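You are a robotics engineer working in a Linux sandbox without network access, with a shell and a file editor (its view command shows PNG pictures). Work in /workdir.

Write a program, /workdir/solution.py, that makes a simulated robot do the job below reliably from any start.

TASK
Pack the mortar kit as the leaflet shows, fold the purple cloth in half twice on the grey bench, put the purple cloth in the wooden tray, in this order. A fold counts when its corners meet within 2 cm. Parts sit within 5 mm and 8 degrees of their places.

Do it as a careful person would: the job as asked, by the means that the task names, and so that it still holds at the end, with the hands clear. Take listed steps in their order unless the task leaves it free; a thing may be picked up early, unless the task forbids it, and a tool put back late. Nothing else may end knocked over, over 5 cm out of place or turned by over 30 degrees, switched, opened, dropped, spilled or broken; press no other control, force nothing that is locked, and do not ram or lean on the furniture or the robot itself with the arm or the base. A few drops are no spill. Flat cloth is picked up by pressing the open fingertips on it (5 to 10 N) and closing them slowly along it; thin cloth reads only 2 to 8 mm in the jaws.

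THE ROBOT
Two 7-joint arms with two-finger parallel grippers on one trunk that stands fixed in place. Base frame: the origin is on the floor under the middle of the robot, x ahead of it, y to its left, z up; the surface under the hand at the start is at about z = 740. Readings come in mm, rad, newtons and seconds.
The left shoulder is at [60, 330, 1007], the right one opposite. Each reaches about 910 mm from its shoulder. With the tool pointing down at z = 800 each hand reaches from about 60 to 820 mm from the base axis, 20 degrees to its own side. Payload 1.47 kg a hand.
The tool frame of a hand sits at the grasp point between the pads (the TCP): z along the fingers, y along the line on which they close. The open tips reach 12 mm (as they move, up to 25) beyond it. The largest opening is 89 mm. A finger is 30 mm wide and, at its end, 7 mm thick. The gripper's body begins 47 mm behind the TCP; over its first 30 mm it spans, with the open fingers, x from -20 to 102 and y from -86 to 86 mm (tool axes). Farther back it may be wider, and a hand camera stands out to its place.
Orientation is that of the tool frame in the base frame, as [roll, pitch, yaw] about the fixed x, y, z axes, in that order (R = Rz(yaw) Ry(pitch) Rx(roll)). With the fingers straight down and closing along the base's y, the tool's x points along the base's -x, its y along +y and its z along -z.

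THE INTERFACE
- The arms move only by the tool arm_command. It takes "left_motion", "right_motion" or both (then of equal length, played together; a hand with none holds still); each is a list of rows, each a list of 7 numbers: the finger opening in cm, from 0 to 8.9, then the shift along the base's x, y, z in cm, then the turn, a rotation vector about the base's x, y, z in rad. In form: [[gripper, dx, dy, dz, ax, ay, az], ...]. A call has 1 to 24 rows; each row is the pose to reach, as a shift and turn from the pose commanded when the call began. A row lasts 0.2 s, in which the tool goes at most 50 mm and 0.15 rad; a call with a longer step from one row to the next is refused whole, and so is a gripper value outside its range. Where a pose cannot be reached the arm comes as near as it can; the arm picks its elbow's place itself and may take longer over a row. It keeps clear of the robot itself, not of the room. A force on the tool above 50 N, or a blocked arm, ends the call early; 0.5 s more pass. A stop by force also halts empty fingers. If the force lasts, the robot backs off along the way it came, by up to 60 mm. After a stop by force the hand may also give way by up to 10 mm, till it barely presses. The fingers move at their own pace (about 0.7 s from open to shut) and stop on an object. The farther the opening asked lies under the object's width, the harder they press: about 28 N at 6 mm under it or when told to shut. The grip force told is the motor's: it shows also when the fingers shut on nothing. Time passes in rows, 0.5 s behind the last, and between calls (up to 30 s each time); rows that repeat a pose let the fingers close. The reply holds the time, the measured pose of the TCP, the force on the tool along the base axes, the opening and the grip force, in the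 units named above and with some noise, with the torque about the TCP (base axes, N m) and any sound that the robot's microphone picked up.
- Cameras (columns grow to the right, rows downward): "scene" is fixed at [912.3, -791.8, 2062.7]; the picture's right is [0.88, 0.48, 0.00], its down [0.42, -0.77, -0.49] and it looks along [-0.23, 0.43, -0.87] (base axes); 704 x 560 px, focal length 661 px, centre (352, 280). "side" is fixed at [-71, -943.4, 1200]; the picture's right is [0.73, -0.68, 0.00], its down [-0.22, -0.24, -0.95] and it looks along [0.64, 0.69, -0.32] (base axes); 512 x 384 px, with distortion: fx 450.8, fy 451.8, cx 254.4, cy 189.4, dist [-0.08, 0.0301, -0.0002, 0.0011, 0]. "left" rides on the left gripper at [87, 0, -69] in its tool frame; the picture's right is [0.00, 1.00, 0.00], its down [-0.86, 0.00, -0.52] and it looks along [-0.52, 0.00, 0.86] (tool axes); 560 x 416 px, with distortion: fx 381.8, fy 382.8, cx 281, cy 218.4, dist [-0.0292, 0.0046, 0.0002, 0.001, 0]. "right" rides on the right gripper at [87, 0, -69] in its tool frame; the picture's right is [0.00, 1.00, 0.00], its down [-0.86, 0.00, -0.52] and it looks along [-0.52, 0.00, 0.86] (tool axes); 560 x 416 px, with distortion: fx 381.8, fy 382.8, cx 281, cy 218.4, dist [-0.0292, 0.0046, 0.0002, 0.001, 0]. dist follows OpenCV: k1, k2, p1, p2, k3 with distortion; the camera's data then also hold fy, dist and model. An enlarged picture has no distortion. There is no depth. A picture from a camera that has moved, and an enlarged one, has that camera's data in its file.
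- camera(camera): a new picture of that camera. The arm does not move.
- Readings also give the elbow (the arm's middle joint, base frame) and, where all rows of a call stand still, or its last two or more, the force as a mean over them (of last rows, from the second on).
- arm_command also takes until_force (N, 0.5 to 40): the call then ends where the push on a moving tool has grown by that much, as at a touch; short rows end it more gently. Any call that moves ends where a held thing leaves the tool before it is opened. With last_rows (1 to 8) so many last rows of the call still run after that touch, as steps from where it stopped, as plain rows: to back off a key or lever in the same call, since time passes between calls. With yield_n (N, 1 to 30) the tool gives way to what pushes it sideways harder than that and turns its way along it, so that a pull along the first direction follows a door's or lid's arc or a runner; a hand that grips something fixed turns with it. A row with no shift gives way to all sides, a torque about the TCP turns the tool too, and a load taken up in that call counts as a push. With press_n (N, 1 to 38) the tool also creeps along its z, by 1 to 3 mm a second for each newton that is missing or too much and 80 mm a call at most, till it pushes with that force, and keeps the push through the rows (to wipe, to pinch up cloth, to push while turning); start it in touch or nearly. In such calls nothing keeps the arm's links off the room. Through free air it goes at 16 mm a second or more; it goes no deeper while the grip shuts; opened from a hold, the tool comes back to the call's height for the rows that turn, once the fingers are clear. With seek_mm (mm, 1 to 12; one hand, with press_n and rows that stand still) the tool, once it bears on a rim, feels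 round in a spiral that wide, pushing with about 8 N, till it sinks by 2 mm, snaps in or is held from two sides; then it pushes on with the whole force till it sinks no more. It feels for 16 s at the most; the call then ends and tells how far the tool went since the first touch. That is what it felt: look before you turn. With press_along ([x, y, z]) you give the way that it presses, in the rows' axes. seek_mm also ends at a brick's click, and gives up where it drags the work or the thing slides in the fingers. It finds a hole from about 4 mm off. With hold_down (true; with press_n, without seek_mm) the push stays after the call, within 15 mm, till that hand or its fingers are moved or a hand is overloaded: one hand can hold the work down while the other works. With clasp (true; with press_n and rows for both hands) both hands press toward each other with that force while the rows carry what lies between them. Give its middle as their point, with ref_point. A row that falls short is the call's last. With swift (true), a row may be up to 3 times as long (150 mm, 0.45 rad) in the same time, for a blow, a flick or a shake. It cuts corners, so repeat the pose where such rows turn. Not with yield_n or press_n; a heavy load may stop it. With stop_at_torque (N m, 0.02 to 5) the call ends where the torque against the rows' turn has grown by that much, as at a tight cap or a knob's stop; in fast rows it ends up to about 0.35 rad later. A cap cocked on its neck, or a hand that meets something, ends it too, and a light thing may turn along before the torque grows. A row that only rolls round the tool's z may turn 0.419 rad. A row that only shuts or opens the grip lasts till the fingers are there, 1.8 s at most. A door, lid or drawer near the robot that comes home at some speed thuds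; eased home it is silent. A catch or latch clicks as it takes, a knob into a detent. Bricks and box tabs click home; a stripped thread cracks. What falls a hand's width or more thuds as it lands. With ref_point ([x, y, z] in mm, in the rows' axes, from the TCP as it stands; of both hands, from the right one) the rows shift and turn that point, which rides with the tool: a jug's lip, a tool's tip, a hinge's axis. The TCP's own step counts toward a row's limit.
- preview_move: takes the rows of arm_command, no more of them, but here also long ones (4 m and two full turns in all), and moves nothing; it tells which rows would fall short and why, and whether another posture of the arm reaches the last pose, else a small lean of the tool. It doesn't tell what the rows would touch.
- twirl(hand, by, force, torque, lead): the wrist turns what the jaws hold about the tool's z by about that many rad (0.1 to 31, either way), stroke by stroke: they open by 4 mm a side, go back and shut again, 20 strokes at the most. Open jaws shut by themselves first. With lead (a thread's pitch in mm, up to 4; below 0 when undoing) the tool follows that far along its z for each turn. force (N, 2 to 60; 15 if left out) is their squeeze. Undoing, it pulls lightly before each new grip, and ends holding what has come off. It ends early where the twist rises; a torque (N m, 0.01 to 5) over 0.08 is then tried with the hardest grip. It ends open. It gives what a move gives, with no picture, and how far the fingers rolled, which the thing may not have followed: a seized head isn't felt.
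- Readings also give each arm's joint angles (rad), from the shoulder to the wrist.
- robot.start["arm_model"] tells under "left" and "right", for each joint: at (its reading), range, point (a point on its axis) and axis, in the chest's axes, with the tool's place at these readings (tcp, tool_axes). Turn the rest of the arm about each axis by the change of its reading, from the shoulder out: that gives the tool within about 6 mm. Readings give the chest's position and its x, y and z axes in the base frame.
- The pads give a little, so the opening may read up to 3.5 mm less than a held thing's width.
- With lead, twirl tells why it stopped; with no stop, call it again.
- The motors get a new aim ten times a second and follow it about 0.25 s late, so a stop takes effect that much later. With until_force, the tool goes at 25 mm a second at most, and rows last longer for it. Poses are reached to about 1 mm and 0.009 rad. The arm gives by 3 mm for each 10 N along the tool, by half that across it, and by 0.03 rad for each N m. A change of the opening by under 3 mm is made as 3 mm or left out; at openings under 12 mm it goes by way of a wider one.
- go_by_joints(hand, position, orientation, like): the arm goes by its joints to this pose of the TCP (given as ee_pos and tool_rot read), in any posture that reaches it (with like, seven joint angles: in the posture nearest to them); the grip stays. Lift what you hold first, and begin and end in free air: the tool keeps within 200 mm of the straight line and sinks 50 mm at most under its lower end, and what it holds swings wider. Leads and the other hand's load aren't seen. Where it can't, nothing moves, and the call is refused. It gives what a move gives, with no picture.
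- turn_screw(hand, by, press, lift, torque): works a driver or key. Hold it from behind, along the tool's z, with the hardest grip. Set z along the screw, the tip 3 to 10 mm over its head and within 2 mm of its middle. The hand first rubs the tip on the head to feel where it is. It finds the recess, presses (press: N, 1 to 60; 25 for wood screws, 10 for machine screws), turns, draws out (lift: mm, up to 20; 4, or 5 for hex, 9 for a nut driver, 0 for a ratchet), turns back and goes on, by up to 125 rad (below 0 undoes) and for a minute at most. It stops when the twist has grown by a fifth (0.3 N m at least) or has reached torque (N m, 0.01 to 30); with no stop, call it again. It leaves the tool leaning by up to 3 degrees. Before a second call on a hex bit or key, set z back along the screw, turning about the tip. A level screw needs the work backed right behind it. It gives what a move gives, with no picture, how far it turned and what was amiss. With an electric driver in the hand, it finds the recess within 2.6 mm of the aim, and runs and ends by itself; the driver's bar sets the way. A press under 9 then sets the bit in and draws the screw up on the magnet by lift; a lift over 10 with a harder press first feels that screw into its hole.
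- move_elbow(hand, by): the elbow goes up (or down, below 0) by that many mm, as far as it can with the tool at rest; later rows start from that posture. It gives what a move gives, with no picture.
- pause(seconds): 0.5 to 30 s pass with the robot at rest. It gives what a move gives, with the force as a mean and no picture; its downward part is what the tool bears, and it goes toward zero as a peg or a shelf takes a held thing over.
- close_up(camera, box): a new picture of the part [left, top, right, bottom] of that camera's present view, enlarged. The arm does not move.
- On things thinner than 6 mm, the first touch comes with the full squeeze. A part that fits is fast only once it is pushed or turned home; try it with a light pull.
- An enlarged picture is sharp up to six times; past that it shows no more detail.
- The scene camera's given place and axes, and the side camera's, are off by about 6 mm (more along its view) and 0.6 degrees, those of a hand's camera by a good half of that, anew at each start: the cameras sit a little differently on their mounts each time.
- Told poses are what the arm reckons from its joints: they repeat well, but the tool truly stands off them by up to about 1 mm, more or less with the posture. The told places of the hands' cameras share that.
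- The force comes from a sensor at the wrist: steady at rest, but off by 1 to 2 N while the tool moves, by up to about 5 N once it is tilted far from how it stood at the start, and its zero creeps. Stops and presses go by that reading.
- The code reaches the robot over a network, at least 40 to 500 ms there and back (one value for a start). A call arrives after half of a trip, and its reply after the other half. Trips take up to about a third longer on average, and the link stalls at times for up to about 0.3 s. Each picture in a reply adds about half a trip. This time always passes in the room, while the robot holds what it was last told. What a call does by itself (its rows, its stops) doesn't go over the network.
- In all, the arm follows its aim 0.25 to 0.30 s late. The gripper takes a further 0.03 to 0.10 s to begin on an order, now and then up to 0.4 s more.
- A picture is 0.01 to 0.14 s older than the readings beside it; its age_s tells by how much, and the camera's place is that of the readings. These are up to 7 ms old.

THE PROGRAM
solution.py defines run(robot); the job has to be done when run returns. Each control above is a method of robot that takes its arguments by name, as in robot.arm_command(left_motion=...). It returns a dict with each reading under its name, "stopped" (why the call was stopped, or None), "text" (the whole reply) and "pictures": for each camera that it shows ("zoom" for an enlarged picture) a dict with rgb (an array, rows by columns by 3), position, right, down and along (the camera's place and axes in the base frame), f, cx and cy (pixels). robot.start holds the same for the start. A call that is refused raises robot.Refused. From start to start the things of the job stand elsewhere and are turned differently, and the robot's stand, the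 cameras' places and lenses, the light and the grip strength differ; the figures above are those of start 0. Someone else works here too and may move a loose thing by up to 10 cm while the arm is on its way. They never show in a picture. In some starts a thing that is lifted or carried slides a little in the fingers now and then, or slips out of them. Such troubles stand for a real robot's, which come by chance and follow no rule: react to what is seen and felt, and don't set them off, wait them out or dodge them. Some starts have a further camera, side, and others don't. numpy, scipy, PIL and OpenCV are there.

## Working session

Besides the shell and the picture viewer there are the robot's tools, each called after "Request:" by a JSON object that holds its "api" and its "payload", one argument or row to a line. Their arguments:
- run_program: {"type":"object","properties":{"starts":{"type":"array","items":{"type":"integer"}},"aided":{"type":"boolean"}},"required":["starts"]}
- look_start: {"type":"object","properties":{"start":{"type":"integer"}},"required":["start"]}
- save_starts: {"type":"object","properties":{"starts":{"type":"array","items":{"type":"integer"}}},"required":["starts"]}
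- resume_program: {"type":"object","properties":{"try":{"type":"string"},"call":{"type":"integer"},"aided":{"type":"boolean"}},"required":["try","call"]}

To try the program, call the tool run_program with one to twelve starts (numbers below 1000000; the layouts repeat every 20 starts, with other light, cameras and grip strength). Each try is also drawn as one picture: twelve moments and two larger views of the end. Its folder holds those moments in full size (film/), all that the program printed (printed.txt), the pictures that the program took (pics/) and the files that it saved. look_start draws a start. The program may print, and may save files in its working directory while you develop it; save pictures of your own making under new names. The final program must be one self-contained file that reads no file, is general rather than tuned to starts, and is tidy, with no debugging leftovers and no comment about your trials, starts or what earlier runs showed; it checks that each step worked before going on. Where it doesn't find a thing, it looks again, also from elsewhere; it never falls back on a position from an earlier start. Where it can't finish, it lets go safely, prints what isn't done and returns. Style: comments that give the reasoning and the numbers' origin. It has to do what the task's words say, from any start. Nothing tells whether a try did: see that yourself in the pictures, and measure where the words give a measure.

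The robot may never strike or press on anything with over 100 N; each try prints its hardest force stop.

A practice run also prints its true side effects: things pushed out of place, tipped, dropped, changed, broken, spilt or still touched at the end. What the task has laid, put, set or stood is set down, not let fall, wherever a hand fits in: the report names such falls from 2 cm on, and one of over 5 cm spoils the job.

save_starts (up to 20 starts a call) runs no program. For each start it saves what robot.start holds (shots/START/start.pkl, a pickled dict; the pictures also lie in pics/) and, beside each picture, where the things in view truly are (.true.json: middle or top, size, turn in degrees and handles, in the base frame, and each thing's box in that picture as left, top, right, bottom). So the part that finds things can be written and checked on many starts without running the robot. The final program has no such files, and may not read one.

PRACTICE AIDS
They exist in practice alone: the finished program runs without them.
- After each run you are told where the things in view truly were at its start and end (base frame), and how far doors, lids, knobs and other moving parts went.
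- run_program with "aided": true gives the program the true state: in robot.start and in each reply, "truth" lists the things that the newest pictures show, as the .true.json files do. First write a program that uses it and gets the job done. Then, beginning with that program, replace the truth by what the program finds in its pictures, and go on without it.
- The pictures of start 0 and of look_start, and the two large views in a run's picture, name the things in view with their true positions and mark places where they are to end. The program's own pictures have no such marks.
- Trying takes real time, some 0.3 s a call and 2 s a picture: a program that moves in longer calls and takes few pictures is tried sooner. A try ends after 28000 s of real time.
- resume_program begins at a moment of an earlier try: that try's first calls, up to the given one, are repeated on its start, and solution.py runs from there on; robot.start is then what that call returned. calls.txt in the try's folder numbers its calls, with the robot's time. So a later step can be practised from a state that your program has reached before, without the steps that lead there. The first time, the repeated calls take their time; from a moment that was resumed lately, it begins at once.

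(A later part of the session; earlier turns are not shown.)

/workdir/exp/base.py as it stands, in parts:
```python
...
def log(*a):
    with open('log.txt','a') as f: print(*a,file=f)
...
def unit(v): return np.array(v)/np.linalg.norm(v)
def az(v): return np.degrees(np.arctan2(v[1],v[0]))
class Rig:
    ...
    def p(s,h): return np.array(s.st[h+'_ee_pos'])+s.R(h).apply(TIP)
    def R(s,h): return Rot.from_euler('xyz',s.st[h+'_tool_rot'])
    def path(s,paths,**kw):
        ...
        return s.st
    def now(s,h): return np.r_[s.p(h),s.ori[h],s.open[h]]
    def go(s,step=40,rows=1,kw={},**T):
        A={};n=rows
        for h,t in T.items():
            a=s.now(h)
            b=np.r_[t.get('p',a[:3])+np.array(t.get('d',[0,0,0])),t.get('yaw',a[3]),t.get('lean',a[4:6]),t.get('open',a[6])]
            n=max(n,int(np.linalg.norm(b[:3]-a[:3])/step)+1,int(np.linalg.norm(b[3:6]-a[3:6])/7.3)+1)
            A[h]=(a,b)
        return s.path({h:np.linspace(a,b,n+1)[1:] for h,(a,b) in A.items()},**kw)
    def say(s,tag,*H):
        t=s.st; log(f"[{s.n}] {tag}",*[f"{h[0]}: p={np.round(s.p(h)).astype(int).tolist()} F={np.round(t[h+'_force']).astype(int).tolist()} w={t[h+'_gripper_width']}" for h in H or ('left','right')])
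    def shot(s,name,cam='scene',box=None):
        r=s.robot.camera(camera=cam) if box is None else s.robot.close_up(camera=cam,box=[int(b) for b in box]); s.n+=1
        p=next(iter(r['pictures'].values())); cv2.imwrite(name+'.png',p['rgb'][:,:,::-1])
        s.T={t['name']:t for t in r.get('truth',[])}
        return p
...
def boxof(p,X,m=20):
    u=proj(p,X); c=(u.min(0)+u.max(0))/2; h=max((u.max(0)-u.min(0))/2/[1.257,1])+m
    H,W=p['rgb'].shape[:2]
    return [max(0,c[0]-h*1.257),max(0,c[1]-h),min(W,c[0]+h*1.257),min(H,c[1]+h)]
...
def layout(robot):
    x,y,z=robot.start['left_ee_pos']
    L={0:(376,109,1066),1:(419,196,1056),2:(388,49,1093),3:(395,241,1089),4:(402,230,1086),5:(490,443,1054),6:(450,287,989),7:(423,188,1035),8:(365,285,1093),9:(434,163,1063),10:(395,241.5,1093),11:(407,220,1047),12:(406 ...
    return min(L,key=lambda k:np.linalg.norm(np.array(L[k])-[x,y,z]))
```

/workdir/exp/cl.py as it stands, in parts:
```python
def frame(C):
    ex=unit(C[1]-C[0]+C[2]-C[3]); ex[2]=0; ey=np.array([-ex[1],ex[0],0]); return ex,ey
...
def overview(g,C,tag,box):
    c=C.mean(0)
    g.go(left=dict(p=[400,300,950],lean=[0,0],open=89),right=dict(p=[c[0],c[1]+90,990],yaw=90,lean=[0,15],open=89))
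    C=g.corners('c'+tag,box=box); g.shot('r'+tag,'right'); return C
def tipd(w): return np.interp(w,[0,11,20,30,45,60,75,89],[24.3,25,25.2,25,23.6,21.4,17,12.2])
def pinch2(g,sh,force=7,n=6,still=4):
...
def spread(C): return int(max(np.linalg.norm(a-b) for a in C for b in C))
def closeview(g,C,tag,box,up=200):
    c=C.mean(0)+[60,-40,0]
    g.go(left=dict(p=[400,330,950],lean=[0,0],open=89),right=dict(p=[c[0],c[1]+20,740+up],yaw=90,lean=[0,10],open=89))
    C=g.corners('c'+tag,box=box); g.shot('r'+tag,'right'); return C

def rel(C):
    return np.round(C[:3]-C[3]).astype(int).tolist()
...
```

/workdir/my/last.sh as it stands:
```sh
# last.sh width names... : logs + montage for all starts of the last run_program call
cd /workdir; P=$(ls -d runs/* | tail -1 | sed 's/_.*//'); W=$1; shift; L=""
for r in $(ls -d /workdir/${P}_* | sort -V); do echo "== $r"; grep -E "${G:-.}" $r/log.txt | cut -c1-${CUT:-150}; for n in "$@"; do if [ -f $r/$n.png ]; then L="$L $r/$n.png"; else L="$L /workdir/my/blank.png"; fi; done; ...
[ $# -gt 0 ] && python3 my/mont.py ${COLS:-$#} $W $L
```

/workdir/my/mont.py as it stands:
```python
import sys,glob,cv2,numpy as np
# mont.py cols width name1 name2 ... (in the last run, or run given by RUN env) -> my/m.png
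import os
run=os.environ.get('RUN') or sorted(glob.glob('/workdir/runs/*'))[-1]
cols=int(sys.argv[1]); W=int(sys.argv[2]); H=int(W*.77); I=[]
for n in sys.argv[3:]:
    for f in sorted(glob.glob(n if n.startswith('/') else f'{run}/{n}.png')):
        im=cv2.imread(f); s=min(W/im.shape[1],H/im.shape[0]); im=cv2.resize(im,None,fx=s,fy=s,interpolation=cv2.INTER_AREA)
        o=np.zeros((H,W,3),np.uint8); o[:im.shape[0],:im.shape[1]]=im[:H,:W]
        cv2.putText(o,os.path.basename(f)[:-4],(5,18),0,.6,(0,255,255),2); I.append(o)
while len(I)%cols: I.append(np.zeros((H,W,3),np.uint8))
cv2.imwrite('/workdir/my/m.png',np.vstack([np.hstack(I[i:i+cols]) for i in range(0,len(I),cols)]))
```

Request:
{"api": "run_program", "payload": {
  "starts": [1,3,15,16,8,19],
  "aided": true
}}

```text
start 1: the program ran to its end; ended at 70 s after 31 calls; force stops 0; side effects: none; picture: runs/013_start1/film.png
truly, at the start (base frame, mm): brass mortar middle [526.0, 528.0, 762.0], turned -14.0 degrees; cup sieve middle [450.0, 276.0, 754.0], turned 8.0 degrees; knobbed cover middle [378.0, 105.0, 754.0], turned 73.0 degrees; brass pestle middle [371.0, 436.0, 751.0], turned -60.0 degrees; small brush middle [315.0, 214.0, 747.0], turned 116.0 degrees; powder scoop middle [346.0, -62.0, 748.0], turned -166.0 degrees; purple cloth middle [565.0, -69.0, 741.0], its own corners [[407.0, -245.0, 741.0], [689.0, -263.0, 741.0], [717.0, 100.0, 741.0], [434.0, 117.0, 741.0]], 100% lying open; grey bench top [620.0, -50.0, 740.0], turned -90.0 degrees; wipe tray top [612.0, -449.0, 745.0], turned -116.0 degrees; wooden tray middle [612.0, -449.0, 755.0], turned -116.0 degrees; kit board middle [587.0, 278.0, 754.0], turned -90.0 degrees
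truly, at the end (base frame, mm): brass mortar middle [526.0, 528.0, 762.0], turned -14.0 degrees; cup sieve middle [450.0, 276.0, 754.0], turned 8.0 degrees; knobbed cover middle [363.0, 107.0, 754.0], turned 70.0 degrees; brass pestle middle [371.0, 436.0, 751.0], turned -60.0 degrees; small brush middle [315.0, 214.0, 747.0], turned 116.0 degrees; powder scoop middle [346.0, -62.0, 748.0], turned -166.0 degrees; purple cloth middle [503.0, -148.0, 751.0], its own corners [[562.0, -88.0, 741.0], [550.0, -96.0, 741.0], [588.0, -73.0, 742.0], [574.0, -70.0, 746.0]], 25% lying open; grey bench top [620.0, -50.0, 740.0], turned -90.0 degrees; wipe tray top [612.0, -449.0, 745.0], turned -116.0 degrees; kit board middle [587.0, 278.0, 754.0], turned -90.0 degrees; wooden tray middle [612.0, -449.0, 755.0], turned -116.0 degrees

start 3: the program ran to its end; ended at 66 s after 31 calls; force stops 0; side effects: none; picture: runs/013_start3/film.png
truly, at the start (base frame, mm): brass mortar middle [375.0, 322.0, 762.0], turned 92.0 degrees; cup sieve middle [344.0, 179.0, 754.0], turned 82.0 degrees; knobbed cover middle [440.0, 198.0, 754.0], turned 95.0 degrees; brass pestle middle [414.0, 492.0, 751.0], turned 23.0 degrees; small brush middle [299.0, 288.0, 747.0], turned -96.0 degrees; powder scoop middle [352.0, -54.0, 748.0], turned 166.0 degrees; purple cloth middle [565.0, -69.0, 741.0], its own corners [[406.0, -246.0, 741.0], [689.0, -263.0, 741.0], [717.0, 99.0, 741.0], [434.0, 117.0, 741.0]], 100% lying open; grey bench top [620.0, -50.0, 740.0], turned -90.0 degrees; wipe tray top [592.0, -436.0, 745.0], turned -105.0 degrees; kit board middle [587.0, 278.0, 754.0], turned -90.0 degrees
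truly, at the end (base frame, mm): brass mortar middle [375.0, 322.0, 762.0], turned 92.0 degrees; cup sieve middle [344.0, 179.0, 754.0], turned 82.0 degrees; knobbed cover middle [440.0, 198.0, 754.0], turned 95.0 degrees; brass pestle middle [414.0, 492.0, 751.0], turned 23.0 degrees; small brush middle [299.0, 288.0, 747.0], turned -96.0 degrees; powder scoop middle [352.0, -54.0, 748.0], turned 166.0 degrees; purple cloth middle [509.0, -138.0, 749.0], its own corners [[564.0, -79.0, 741.0], [601.0, -87.0, 741.0], [581.0, -49.0, 746.0], [564.0, -52.0, 745.0]], 29% lying open; grey bench top [620.0, -50.0, 740.0], turned -90.0 degrees; wipe tray top [594.0, -443.0, 745.0], turned -104.0 degrees; kit board middle [587.0, 278.0, 754.0], turned -90.0 degrees; wooden tray middle [594.0, -443.0, 755.0], turned -104.0 degrees; kit leaflet middle [813.0, 338.0, 873.0], turned -90.0 degrees

start 15: the program ran to its end; ended at 64 s after 31 calls; force stops 0; side effects: none; picture: runs/013_start15/film.png
truly, at the start (base frame, mm): brass mortar middle [337.0, 468.0, 762.0], turned -6.0 degrees; cup sieve middle [515.0, 455.0, 754.0], turned 116.0 degrees; knobbed cover middle [415.0, 151.0, 754.0], turned 178.0 degrees; brass pestle middle [416.0, 332.0, 751.0], turned 128.0 degrees; small brush middle [305.0, 149.0, 747.0], turned 94.0 degrees; powder scoop middle [379.0, 33.0, 748.0], turned 115.0 degrees; purple cloth middle [564.0, -79.0, 741.0], its own corners [[403.0, -253.0, 741.0], [685.0, -274.0, 741.0], [718.0, 87.0, 741.0], [436.0, 108.0, 741.0]], 100% lying open; grey bench top [620.0, -50.0, 740.0], turned -90.0 degrees; wipe tray top [545.0, -454.0, 745.0], turned -119.0 degrees; kit board middle [587.0, 278.0, 754.0], turned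 -90.0 degrees; wooden tray middle [545.0, -454.0, 755.0], turned -119.0 degrees
truly, at the end (base frame, mm): brass mortar middle [337.0, 468.0, 762.0], turned -6.0 degrees; cup sieve middle [515.0, 455.0, 754.0], turned 116.0 degrees; knobbed cover middle [415.0, 151.0, 754.0], turned 178.0 degrees; brass pestle middle [416.0, 332.0, 751.0], turned 128.0 degrees; small brush middle [305.0, 149.0, 747.0], turned 94.0 degrees; powder scoop middle [379.0, 33.0, 748.0], turned 115.0 degrees; purple cloth middle [486.0, -143.0, 751.0], its own corners [[454.0, -96.0, 741.0], [508.0, -130.0, 741.0], [570.0, -67.0, 741.0], [495.0, -42.0, 741.0]], 30% lying open; grey bench top [620.0, -50.0, 740.0], turned -90.0 degrees; wipe tray top [548.0, -457.0, 745.0], turned -120.0 degrees; kit board middle [587.0, 278.0, 754.0], turned -90.0 degrees; wooden tray middle [548.0, -457.0, 755.0], turned -120.0 degrees

start 16: the program ran to its end; ended at 66 s after 31 calls; force stops 0; side effects: none; picture: runs/013_start16/film.png
truly, at the start (base frame, mm): brass mortar middle [458.0, 472.0, 762.0], turned -68.0 degrees; cup sieve middle [437.0, 280.0, 754.0], turned 90.0 degrees; knobbed cover middle [346.0, 174.0, 754.0], turned 167.0 degrees; brass pestle middle [378.0, 336.0, 751.0], turned 83.0 degrees; small brush middle [292.0, 335.0, 747.0], turned 119.0 degrees; powder scoop middle [369.0, 0.0, 748.0], turned -2.0 degrees; purple cloth middle [578.0, -48.0, 741.0], its own corners [[411.0, -216.0, 741.0], [692.0, -248.0, 741.0], [738.0, 113.0, 741.0], [457.0, 144.0, 741.0]], 100% lying open; grey bench top [620.0, -50.0, 740.0], turned -90.0 degrees; wipe tray top [618.0, -420.0, 745.0], turned -105.0 degrees; kit board middle [587.0, 278.0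, 754.0], turned -90.0 degrees; kit leaflet middle [803.0, 382.0, 873.0], turned -86.0 degrees; wooden tray middle [618.0, -420.0, 755.0], turned -105.0 degrees
truly, at the end (base frame, mm): brass mortar middle [458.0, 472.0, 762.0], turned -68.0 degrees; cup sieve middle [437.0, 280.0, 754.0], turned 90.0 degrees; knobbed cover middle [346.0, 174.0, 754.0], turned 167.0 degrees; brass pestle middle [378.0, 336.0, 751.0], turned 83.0 degrees; small brush middle [292.0, 335.0, 747.0], turned 119.0 degrees; powder scoop middle [369.0, 0.0, 748.0], turned -2.0 degrees; purple cloth middle [498.0, -156.0, 751.0], its own corners [[520.0, -107.0, 741.0], [522.0, -109.0, 741.0], [536.0, -41.0, 745.0], [520.0, -48.0, 741.0]], 26% lying open; grey bench top [620.0, -50.0, 740.0], turned -90.0 degrees; wipe tray top [618.0, -420.0, 745.0], turned -105.0 degrees; kit board middle [587.0, 278.0, 754.0], turned -90.0 degrees; wooden tray middle [618.0, -420.0, 755.0], turned -105.0 degrees; kit leaflet middle [803.0, 382.0, 873.0], turned -86.0 degrees

start 8: the program crashed; ended at 34 s after 17 calls; force stops 0; side effects: none; picture: runs/013_start8/film.png
truly, at the start (base frame, mm): brass mortar middle [469.0, 489.0, 762.0], turned 50.0 degrees; cup sieve middle [410.0, 322.0, 754.0], turned 80.0 degrees; knobbed cover middle [425.0, 239.0, 754.0], turned 88.0 degrees; brass pestle middle [389.0, 463.0, 751.0], turned -92.0 degrees; small brush middle [337.0, 242.0, 747.0], turned 85.0 degrees; powder scoop middle [335.0, 117.0, 748.0], turned -145.0 degrees; purple cloth middle [578.0, -1.0, 741.0], its own corners [[412.0, -170.0, 741.0], [693.0, -200.0, 741.0], [738.0, 160.0, 741.0], [456.0, 191.0, 741.0]], 100% lying open; grey bench top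 [620.0, 0.0, 740.0], turned -90.0 degrees; wipe tray top [612.0, -380.0, 745.0], turned -97.0 degrees; kit board middle [587.0, 328.0, 754.0], turned -90.0 degrees
truly, at the end (base frame, mm): brass mortar middle [469.0, 489.0, 762.0], turned 50.0 degrees; cup sieve middle [410.0, 322.0, 754.0], turned 80.0 degrees; knobbed cover middle [425.0, 239.0, 754.0], turned 88.0 degrees; brass pestle middle [389.0, 463.0, 751.0], turned -92.0 degrees; small brush middle [337.0, 242.0, 747.0], turned 85.0 degrees; powder scoop middle [335.0, 117.0, 748.0], turned -145.0 degrees; purple cloth middle [520.0, 5.0, 743.0], its own corners [[558.0, -189.0, 741.0], [560.0, -186.0, 742.0], [606.0, 175.0, 743.0], [603.0, 170.0, 741.0]], 50% lying open; grey bench top [620.0, 0.0, 740.0], turned -90.0 degrees; wipe tray top [612.0, -380.0, 745.0], turned -97.0 degrees; kit board middle [587.0, 328.0, 754.0], turned -90.0 degrees; wooden tray middle [612.0, -380.0, 755.0], turned -97.0 degrees
Traceback (most recent call last):
  File "solution.py", line 200, in run
    midlift(g,{'right':C.mean(0)-ex*70},{'right':az(ex)},-ey,181.5,b,'2')
    ~~~~~~~^^^^^^^^^^^^^^^^^^^^^^^^^^^^^^^^^^^^^^^^^^^^^^^^^^^^^^^^^^^^^^
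  File "solution.py", line 173, in midlift
    g.go(**{h:dict(p=[*P[h][:2],830],yaw=Y[h],open=W,lean=[0,0]) for h in P})
    ~~~~^^^^^^^^^^^^^^^^^^^^^^^^^^^^^^^^^^^^^^^^^^^^^^^^^^^^^^^^^^^^^^^^^^^^^
  File "solution.py", line 52, in go
    return s.path({h:np.linspace(a,b,n+1)[1:] for h,(a,b) in A.items()},**kw)
           ~~~~~~^^^^^^^^^^^^^^^^^^^^^^^^^^^^^^^^^^^^^^^^^^^^^^^^^^^^^^^^^^^^
  File "solution.py", line 39, in path
    s.st=s.robot.arm_command(**a,**kw); s.n+=1
         ~~~~~~~~~~~~~~~~~~~^^^^^^^^^^
Refused: row 1 steps farther than a row can; nothing moved

start 19: the program ran to its end; ended at 68 s after 31 calls; force stops 0; side effects: none; picture: runs/013_start19/film.png
truly, at the start (base frame, mm): brass mortar middle [446.0, 418.0, 762.0], turned 20.0 degrees; cup sieve middle [393.0, 317.0, 754.0], turned 90.0 degrees; knobbed cover middle [434.0, 240.0, 754.0], turned 85.0 degrees; brass pestle middle [363.0, 476.0, 751.0], turned -90.0 degrees; small brush middle [313.0, 196.0, 747.0], turned -64.0 degrees; powder scoop middle [342.0, -1.0, 748.0], turned -173.0 degrees; purple cloth middle [567.0, -1.0, 741.0], its own corners [[399.0, -168.0, 741.0], [680.0, -201.0, 741.0], [728.0, 159.0, 741.0], [446.0, 191.0, 741.0]], 100% lying open; grey bench top [620.0, 0.0, 740.0], turned -90.0 degrees; wipe tray top [531.0, -381.0, 745.0], turned -115.0 degrees; kit board middle [587.0, 328.0, 754.0], turned -90.0 degrees; wooden tray middle [531.0, -381.0, 755.0], turned -115.0 degrees
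truly, at the end (base frame, mm): brass mortar middle [446.0, 418.0, 762.0], turned 20.0 degrees; cup sieve middle [393.0, 317.0, 754.0], turned 90.0 degrees; knobbed cover middle [434.0, 240.0, 754.0], turned 85.0 degrees; brass pestle middle [363.0, 476.0, 751.0], turned -90.0 degrees; small brush middle [313.0, 196.0, 747.0], turned -64.0 degrees; powder scoop middle [342.0, -1.0, 748.0], turned -173.0 degrees; purple cloth middle [492.0, -69.0, 751.0], its own corners [[497.0, -11.0, 741.0], [562.0, -31.0, 741.0], [579.0, 6.0, 741.0], [523.0, 24.0, 745.0]], 27% lying open; grey bench top [620.0, 0.0, 740.0], turned -90.0 degrees; wipe tray top [532.0, -387.0, 745.0], turned -114.0 degrees; kit board middle [587.0, 328.0, 754.0], turned -90.0 degrees; wooden tray middle [532.0, -387.0, 755.0], turned -114.0 degrees
```

```bash
cd /workdir; G="^(\{|gaps|spread|STOP|\[.*(pinched|up|down))" CUT=140 sh my/last.sh 250 p1 u1 r4 p2 u2 d2 r5
```

```text
== /workdir/runs/013_start1
{} {}
[5] pinched1 l: p=[576, 87, 741] F=[-1, 0, 9] w=3.1 r: p=[550, -232, 741] F=[-1, 0, 9] w=3.5
[7] up1 l: p=[612, 85, 853] F=[0, -1, 0] w=3.1 r: p=[588, -235, 854] F=[0, 0, 0] w=3.5
[9] down1 l: p=[477, 92, 750] F=[0, 0, 0] w=3.1 r: p=[453, -226, 750] F=[0, 0, 0] w=3.5
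gaps [2. 3. 1.] [3. 5. 2.]
[20] pinched2 r: p=[501, -68, 742] F=[0, 1, 8] w=8.6
[22] up2 r: p=[500, -32, 894] F=[0, 0, 0] w=7.4
[24] down2 r: p=[489, -206, 754] F=[1, 1, 1] w=7.4
spread 44 [[-12, -18, -5], [-24, -26, -5], [14, -3, -4]]
== /workdir/runs/013_start3
{'W': 86} {'W': 86}
[5] pinched1 l: p=[575, 86, 742] F=[0, -1, 8] w=2.2 r: p=[552, -232, 742] F=[0, 2, 9] w=8.1
[7] up1 l: p=[612, 85, 846] F=[0, 0, 0] w=2.2 r: p=[586, -237, 845] F=[0, 0, 0] w=3.0
[9] down1 l: p=[486, 92, 750] F=[0, 0, 0] w=2.2 r: p=[460, -227, 751] F=[-1, 0, 4] w=3.0
gaps [38. 12.  0.] [ 1. 14.  1.]
[20] pinched2 r: p=[512, -67, 742] F=[0, 0, 8] w=10.0
[22] up2 r: p=[509, -28, 886] F=[0, 0, -1] w=10.0
[24] down2 r: p=[502, -195, 754] F=[1, 0, 0] w=9.6
spread 51 [[0, -27, -4], [37, -35, -4], [17, 3, 1]]
== /workdir/runs/013_start8
{'W': 70, 'b': 8} {'W': 86, 'F': 5}
[5] pinched1 l: p=[598, 166, 741] F=[-2, 0, 8] w=3.8 r: p=[555, -176, 742] F=[1, 0, 7] w=3.5
[7] up1 l: p=[635, 162, 854] F=[0, 0, 0] w=3.8 r: p=[591, -180, 853] F=[0, 0, 0] w=3.5
[9] down1 l: p=[499, 176, 750] F=[0, 0, 0] w=3.8 r: p=[458, -165, 751] F=[0, 0, 0] w=3.5
gaps [2. 3. 1.] [3. 5. 2.]
== /workdir/runs/013_start15
{'W': 56} {'W': 56}
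[5] pinched1 l: p=[578, 77, 742] F=[0, 0, 8] w=2.5 r: p=[547, -243, 741] F=[0, 0, 8] w=2.5
[7] up1 l: p=[613, 74, 860] F=[0, 0, 0] w=2.5 r: p=[583, -245, 860] F=[0, 0, 0] w=2.5
[9] down1 l: p=[471, 83, 750] F=[1, 0, 0] w=2.5 r: p=[443, -234, 751] F=[0, 0, 0] w=2.5
gaps [33.  2.  0.] [35.  2.  0.]
[20] pinched2 r: p=[494, -77, 742] F=[0, 0, 7] w=10.1
[22] up2 r: p=[493, -40, 901] F=[0, 0, 0] w=10.1
[24] down2 r: p=[478, -221, 754] F=[0, 0, 0] w=9.4
spread 119 [[-41, -54, 0], [13, -88, 0], [75, -25, 0]]
== /workdir/runs/013_start16
{'W': 86, 'b': 50} {'W': 70, 'F': 12}
[5] pinched1 l: p=[594, 78, 741] F=[0, 0, 8] w=2.9 r: p=[560, -181, 741] F=[2, 0, 8] w=3.2
[7] up1 l: p=[629, 73, 845] F=[0, 0, 0] w=2.9 r: p=[594, -186, 845] F=[0, 0, 0] w=3.2
[9] down1 l: p=[503, 87, 751] F=[1, 0, 0] w=2.9 r: p=[470, -171, 750] F=[1, 1, 2] w=3.2
gaps [ 8. 16.  1.] [27. 13. 23.]
[20] pinched2 r: p=[506, -52, 743] F=[1, 0, 12] w=6.5
[22] up2 r: p=[506, -16, 892] F=[0, 0, 0] w=3.2
[24] down2 r: p=[491, -189, 754] F=[1, 0, 1] w=3.2
spread 69 [[0, -59, 0], [2, -61, 0], [16, 7, 4]]
== /workdir/runs/013_start19
{'W': 60, 'F': 10, 'b': 40} {'W': 60, 'F': 10}
[5] pinched1 l: p=[584, 133, 741] F=[-2, 0, 11] w=4.3 r: p=[546, -144, 741] F=[0, 0, 9] w=3.7
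[7] up1 l: p=[620, 131, 857] F=[0, 0, 0] w=1.9 r: p=[582, -149, 857] F=[0, 0, 0] w=2.5
[9] down1 l: p=[481, 145, 750] F=[0, 0, 0] w=1.9 r: p=[443, -131, 751] F=[0, -1, 0] w=2.5
gaps [35.  1.  0.] [34. -1.  0.]
[20] pinched2 r: p=[498, 3, 742] F=[-1, 0, 10] w=9.9
[22] up2 r: p=[498, 39, 897] F=[0, 0, -1] w=8.7
[24] down2 r: p=[475, -138, 755] F=[0, 0, 1] w=8.7
spread 83 [[-26, -35, -4], [39, -55, -4], [56, -18, -4]]
```

View /workdir/my/m.png

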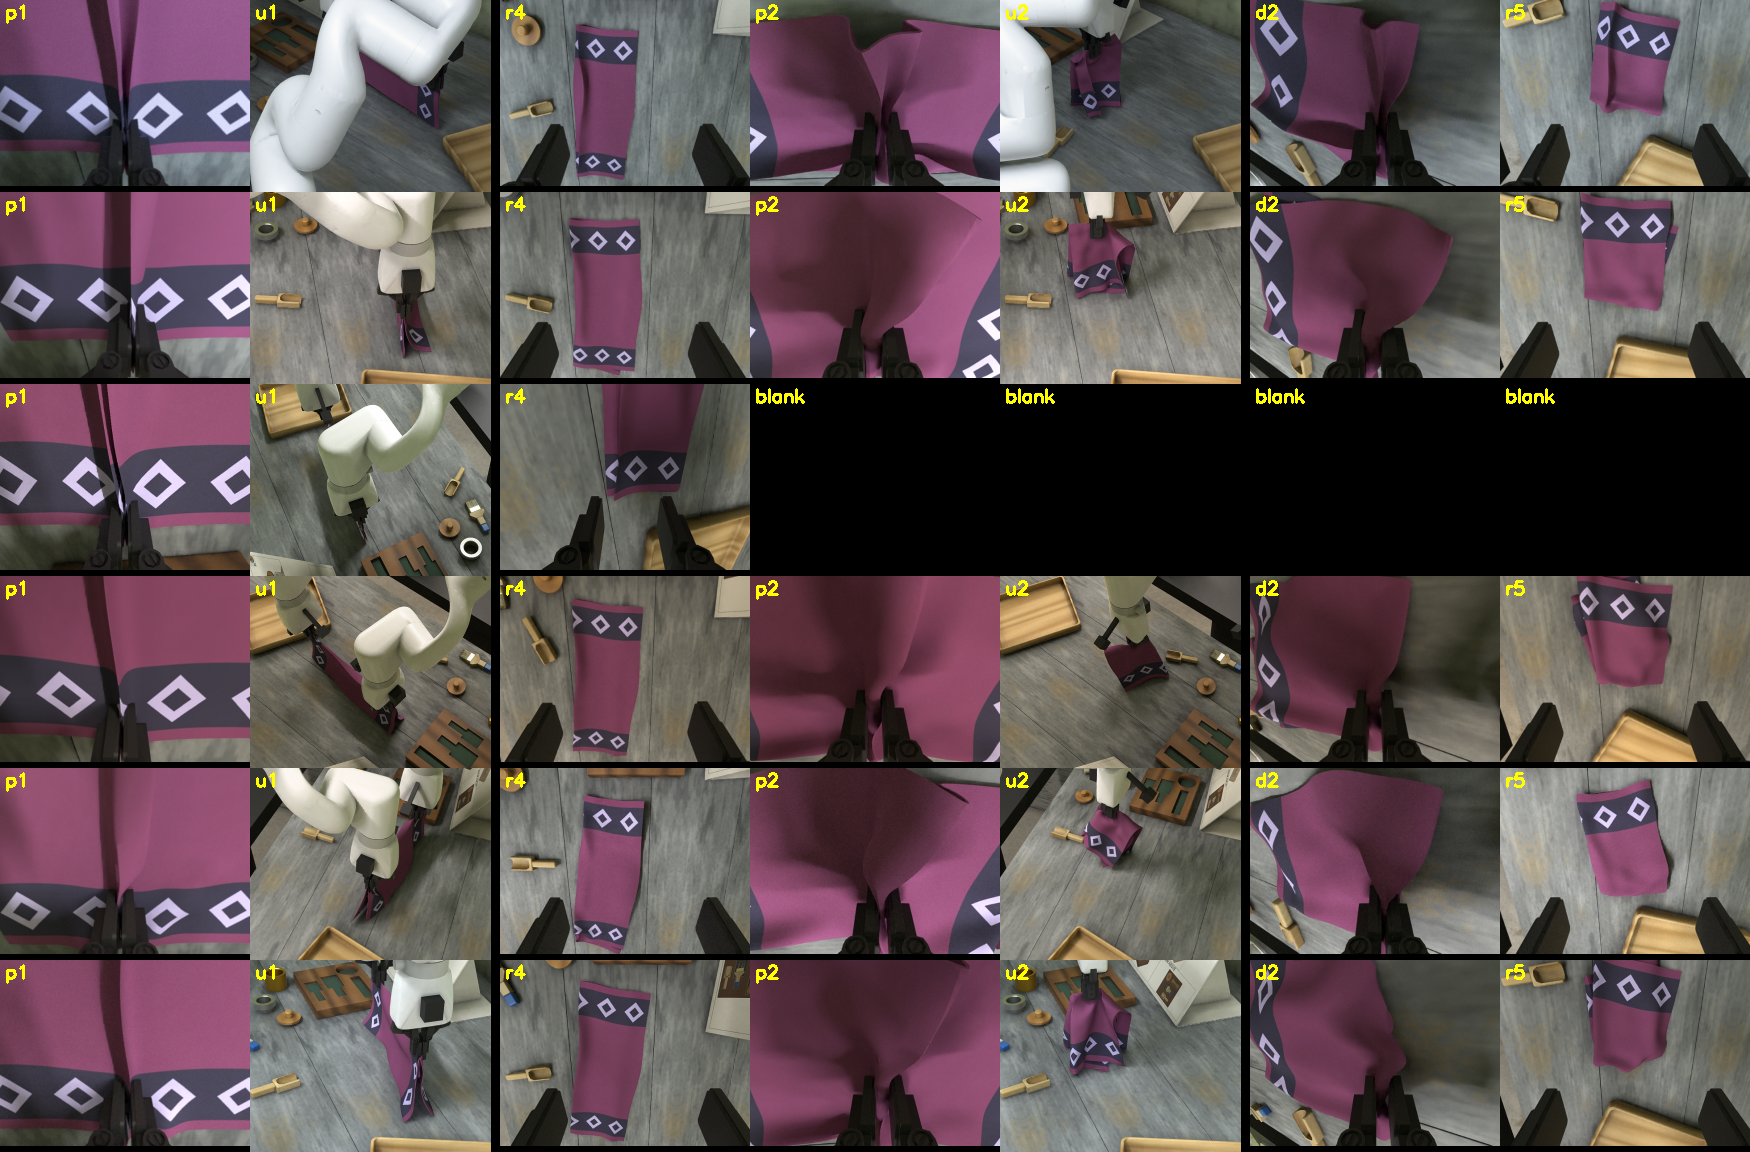

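```bash
cd /workdir; R=/workdir/runs/013_start; python3 my/mont.py 3 560 ${R}1/d1.png ${R}1/r4.png ${R}1/c4.png ${R}15/d1.png ${R}15/r4.png ${R}15/c4.png ${R}1/r5.png ${R}1/c5.png ${R}19/r5.png; grep -E "^c4" runs/013_*/log.txt | cut -c1-200
```

```text
runs/013_start1/log.txt:c4 [[554, -258, 741], [556, -255, 742], [585, 107, 743], [582, 102, 741]] top 760.0 open 0.49 {}
runs/013_start15/log.txt:c4 [[527, -266, 741], [560, -264, 741], [596, 96, 741], [561, 94, 741]] top 758.0 open 0.52 {}
runs/013_start16/log.txt:c4 [[553, -247, 741], [561, -231, 742], [604, 125, 764], [577, 112, 741]] top 765.0 open 0.49 {}
runs/013_start19/log.txt:c4 [[520, -188, 741], [555, -187, 741], [608, 169, 741], [574, 170, 741]] top 758.0 open 0.53 {}
runs/013_start3/log.txt:c4 [[550, -258, 741], [588, -246, 741], [590, 116, 742], [589, 102, 741]] top 757.0 open 0.54 {}
runs/013_start8/log.txt:c4 [[558, -189, 741], [560, -186, 742], [606, 175, 743], [603, 170, 741]] top 760.0 open 0.5 {}
```

View /workdir/my/m.png

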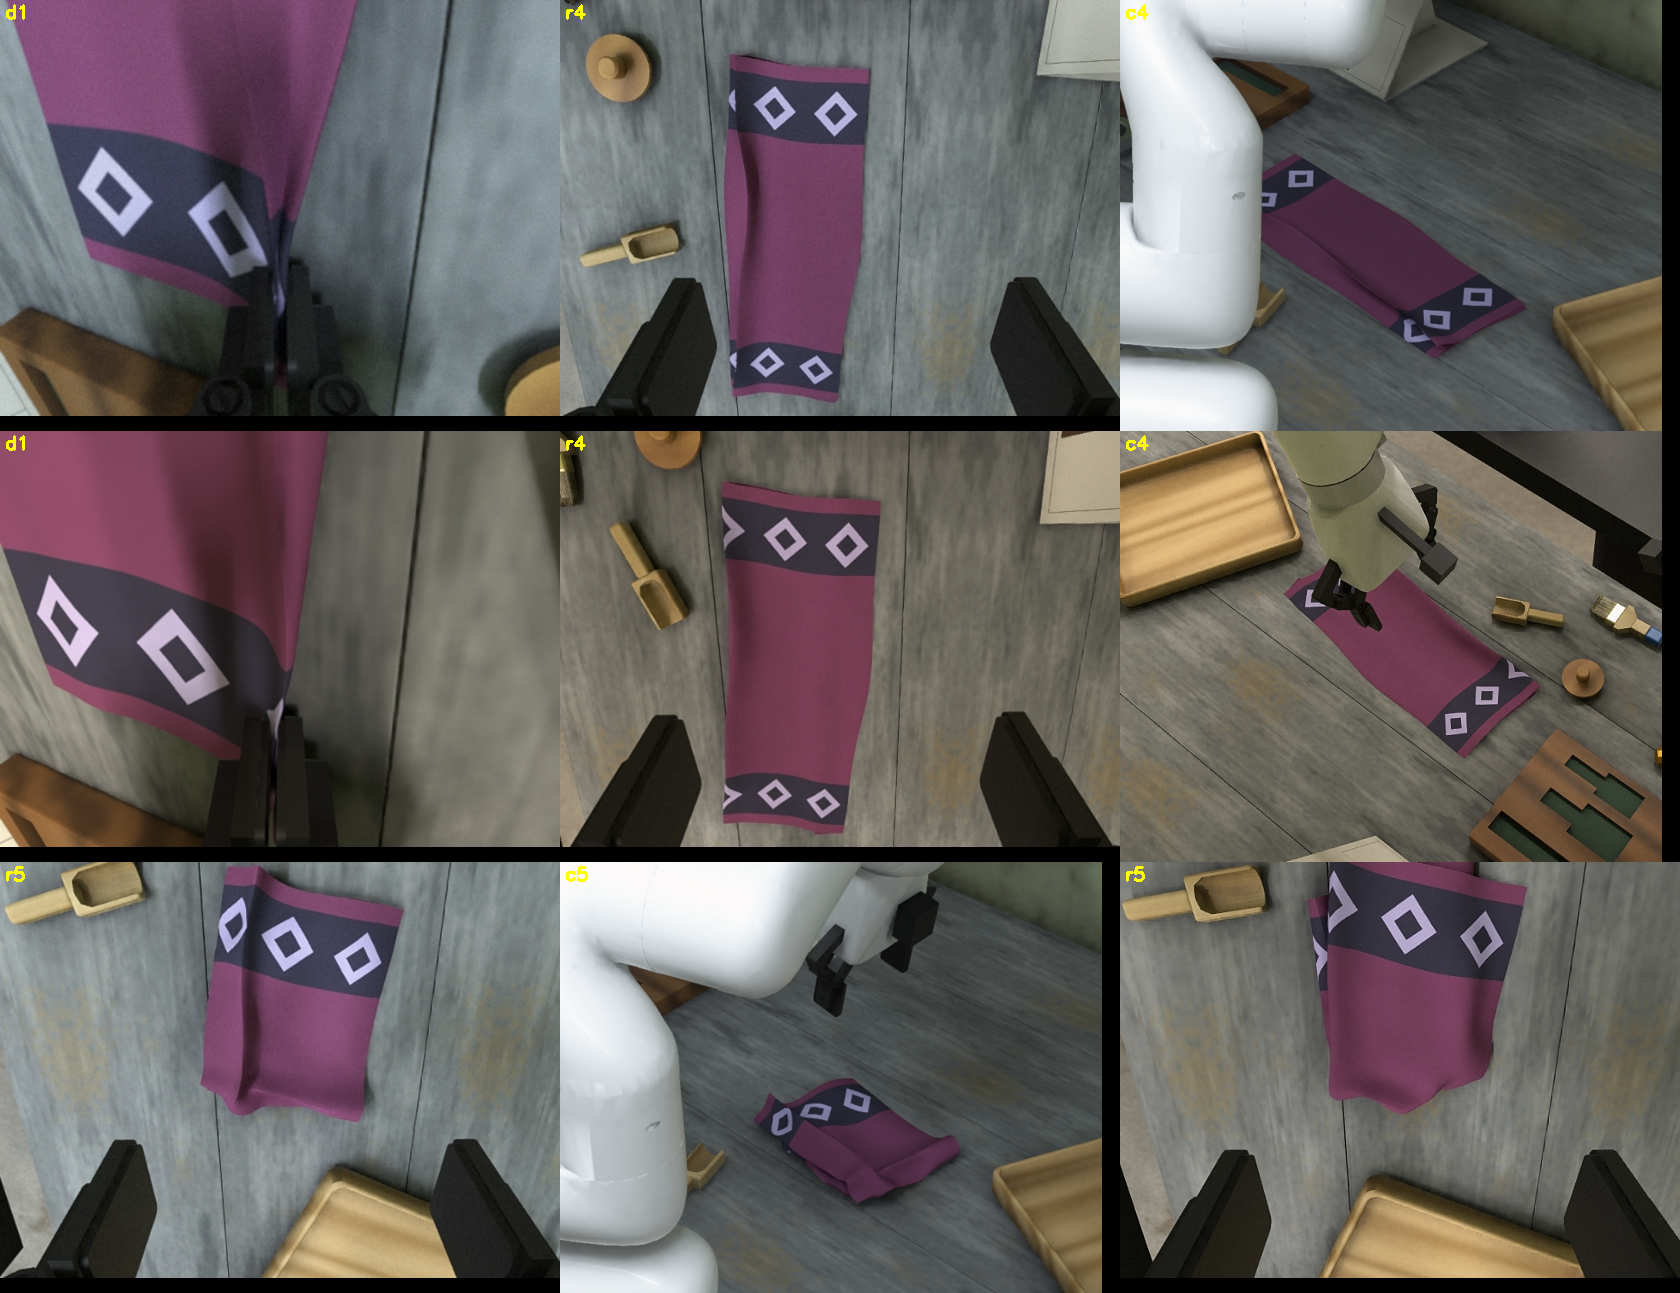

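```bash
cd /workdir; python3 - <<'EOF'
s=open('exp/base.py').read()
s=s.replace("    def now(s,h): return np.r_[s.p(h),s.ori[h],s.open[h]]\n","""    def now(s,h):
        z=s.R(h).apply([0,0,1]); a=np.degrees(np.arccos(np.clip(-z[2],-1,1))); l=z[:2]/max(np.linalg.norm(z[:2]),1e-9)*a
        y=az((Rot.from_rotvec([l[1],-l[0],0],degrees=True).inv()*s.R(h)).apply([1,0,0])); y+=360*round((s.ori[h][0]-y)/360)
        o=np.r_[y,l]
        if np.abs(o-s.ori[h]).max()>1: s.ori[h]=o
        return np.r_[s.p(h),s.ori[h],s.open[h]]
""")
open('exp/base.py','w').write(s)
EOF
cat > exp/ml.py <<'EOF'
def poly(pts,step=14):
    out=[]
    for a,b in zip(pts[:-1],pts[1:]):
        a,b=np.array(a,float),np.array(b,float); n=int(max(np.linalg.norm((b-a)[:2])/step,abs(b[2]-a[2])/6))+1
        out+=list(np.linspace(a,b,n+1)[1:])
    return out
def midlift(g,P,Y,u,half,v,tag,L0=None,shift=np.zeros(3)):
    W=v['W']; L0=L0 or {h:np.zeros(2) for h in P}
    g.go(**{h:dict(p=[*P[h][:2],830],yaw=Y[h],open=W,lean=L0[h]) for h in P})
    g.go(**{h:dict(p=[*P[h][:2],v.get('z0',724)+tipd(W)]) for h in P}); g.say('above'+tag,*P)
    pinch2(g,{h:np.zeros(3) for h in P},v['F'],n=v.get('n',10)); g.say('pinched'+tag,*P)
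    h0=list(P)[0]; g.shot('p'+tag,h0)
    c=np.mean([P[h] for h in P],0); hang=half-W/2
    S={h:np.r_[P[h][:2]+(unit((c-P[h])[:2])*2 if len(P)>1 else 0),740] for h in P}
    def row(h,a,z,ln,k=1): return np.r_[S[h]+u*a+[0,0,z]+shift*k,Y[h],L0[h]-u[:2]*ln,0]
    end=v['end']; zf=v['z']; ln=v['lean']
    a2=end-(hang-20-zf)*v.get('slope',1.1); a1=a2-v.get('run',90)
    g.path({h:[row(h,0,(hang+25)*t,0,0) for t in np.linspace(0,1,9)[1:]]+[row(h,a1*t,hang+25,0,t) for t in np.linspace(0,1,8)[1:]]+[row(h,a1,hang+25,0)]*3 for h in P}); g.say('up'+tag,*P)
    g.shot('u'+tag,'scene',g.box)
    g.path({h:[row(h,*q) for q in poly([(a1,hang+25,0),(a2,hang-20,ln*.3),(end,zf,ln)])] for h in P}); g.say('down'+tag,*P)
    g.shot('d'+tag,h0)
    g.go(rows=4,**{h:dict(open=v['O']) for h in P})
    g.go(step=12,**{h:dict(d=u*(W/2+20)+[0,0,v.get('sz',15)]) for h in P})
    g.go(**{h:dict(d=[0,0,60]) for h in P})
EOF
cat > exp/e11.py <<'EOF'
A=dict(W=70,F=8,b=12,z=22,lean=45,O=26,end=30)
B=dict(W=72,F=8,z=25,lean=45,O=32,z0=730,end=110,at=70)
V={1:({},{}),3:(dict(W=66),dict(at=45)),15:(dict(W=74),dict(at=95)),16:(dict(lean=35),dict(two=15)),
   8:(dict(W=62),dict(two=0)),19:(dict(W=78),dict(two=25))}
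def run(robot):
    g=Rig(robot); sc=robot.start['pictures']['scene']; a,b=V[layout(robot)]; log(a,b); a={**A,**a}; b={**B,**b}
    g.T={t['name']:t for t in robot.start['truth']}; C=np.array(g.T['purple cloth']['own_corners']); box=g.box=boxof(sc,np.r_[C,C+[-30,0,100]])
    ex,ey=frame(C); y=az(ex)
    midlift(g,{'left':(C[2]+C[3])/2-ey*a['b'],'right':(C[0]+C[1])/2+ey*a['b']},{'left':y-90,'right':y+90},-ex,141.5,a,'1')
    C=overview(g,C+[0,-30,0],'4',box); log('gaps',np.round(C[1]-C[0]),np.round(C[2]-C[3]))
    ey=unit((C[3]+C[2]-C[0]-C[1])*[1,1,0]); ex=np.array([ey[1],-ey[0],0]); K=(C[1]+C[2])/2-ex*141; y=az(ex)
    if 'two' in b:
        l=b['two']; g.go(right=dict(p=[600,-300,900],yaw=y,lean=[0,0]),left=dict(p=[450,150,900],yaw=y-180))
        midlift(g,{'right':K+ex*128,'left':K+ex*16},{'right':y,'left':y-180},-ey,181.5,b,'2',{'right':-ex[:2]*l*.6,'left':ex[:2]*l*1.4})
    else: midlift(g,{'right':K+ex*b['at']},{'right':y},-ey,181.5,b,'2')
    C=closeview(g,C.mean(0)[None]+[-130,-60,0],'5',box); log('spread',spread(C),rel(C))
EOF
cat exp/base.py exp/cl.py exp/ml.py exp/e11.py > solution.py
```

```text
(no output)
```

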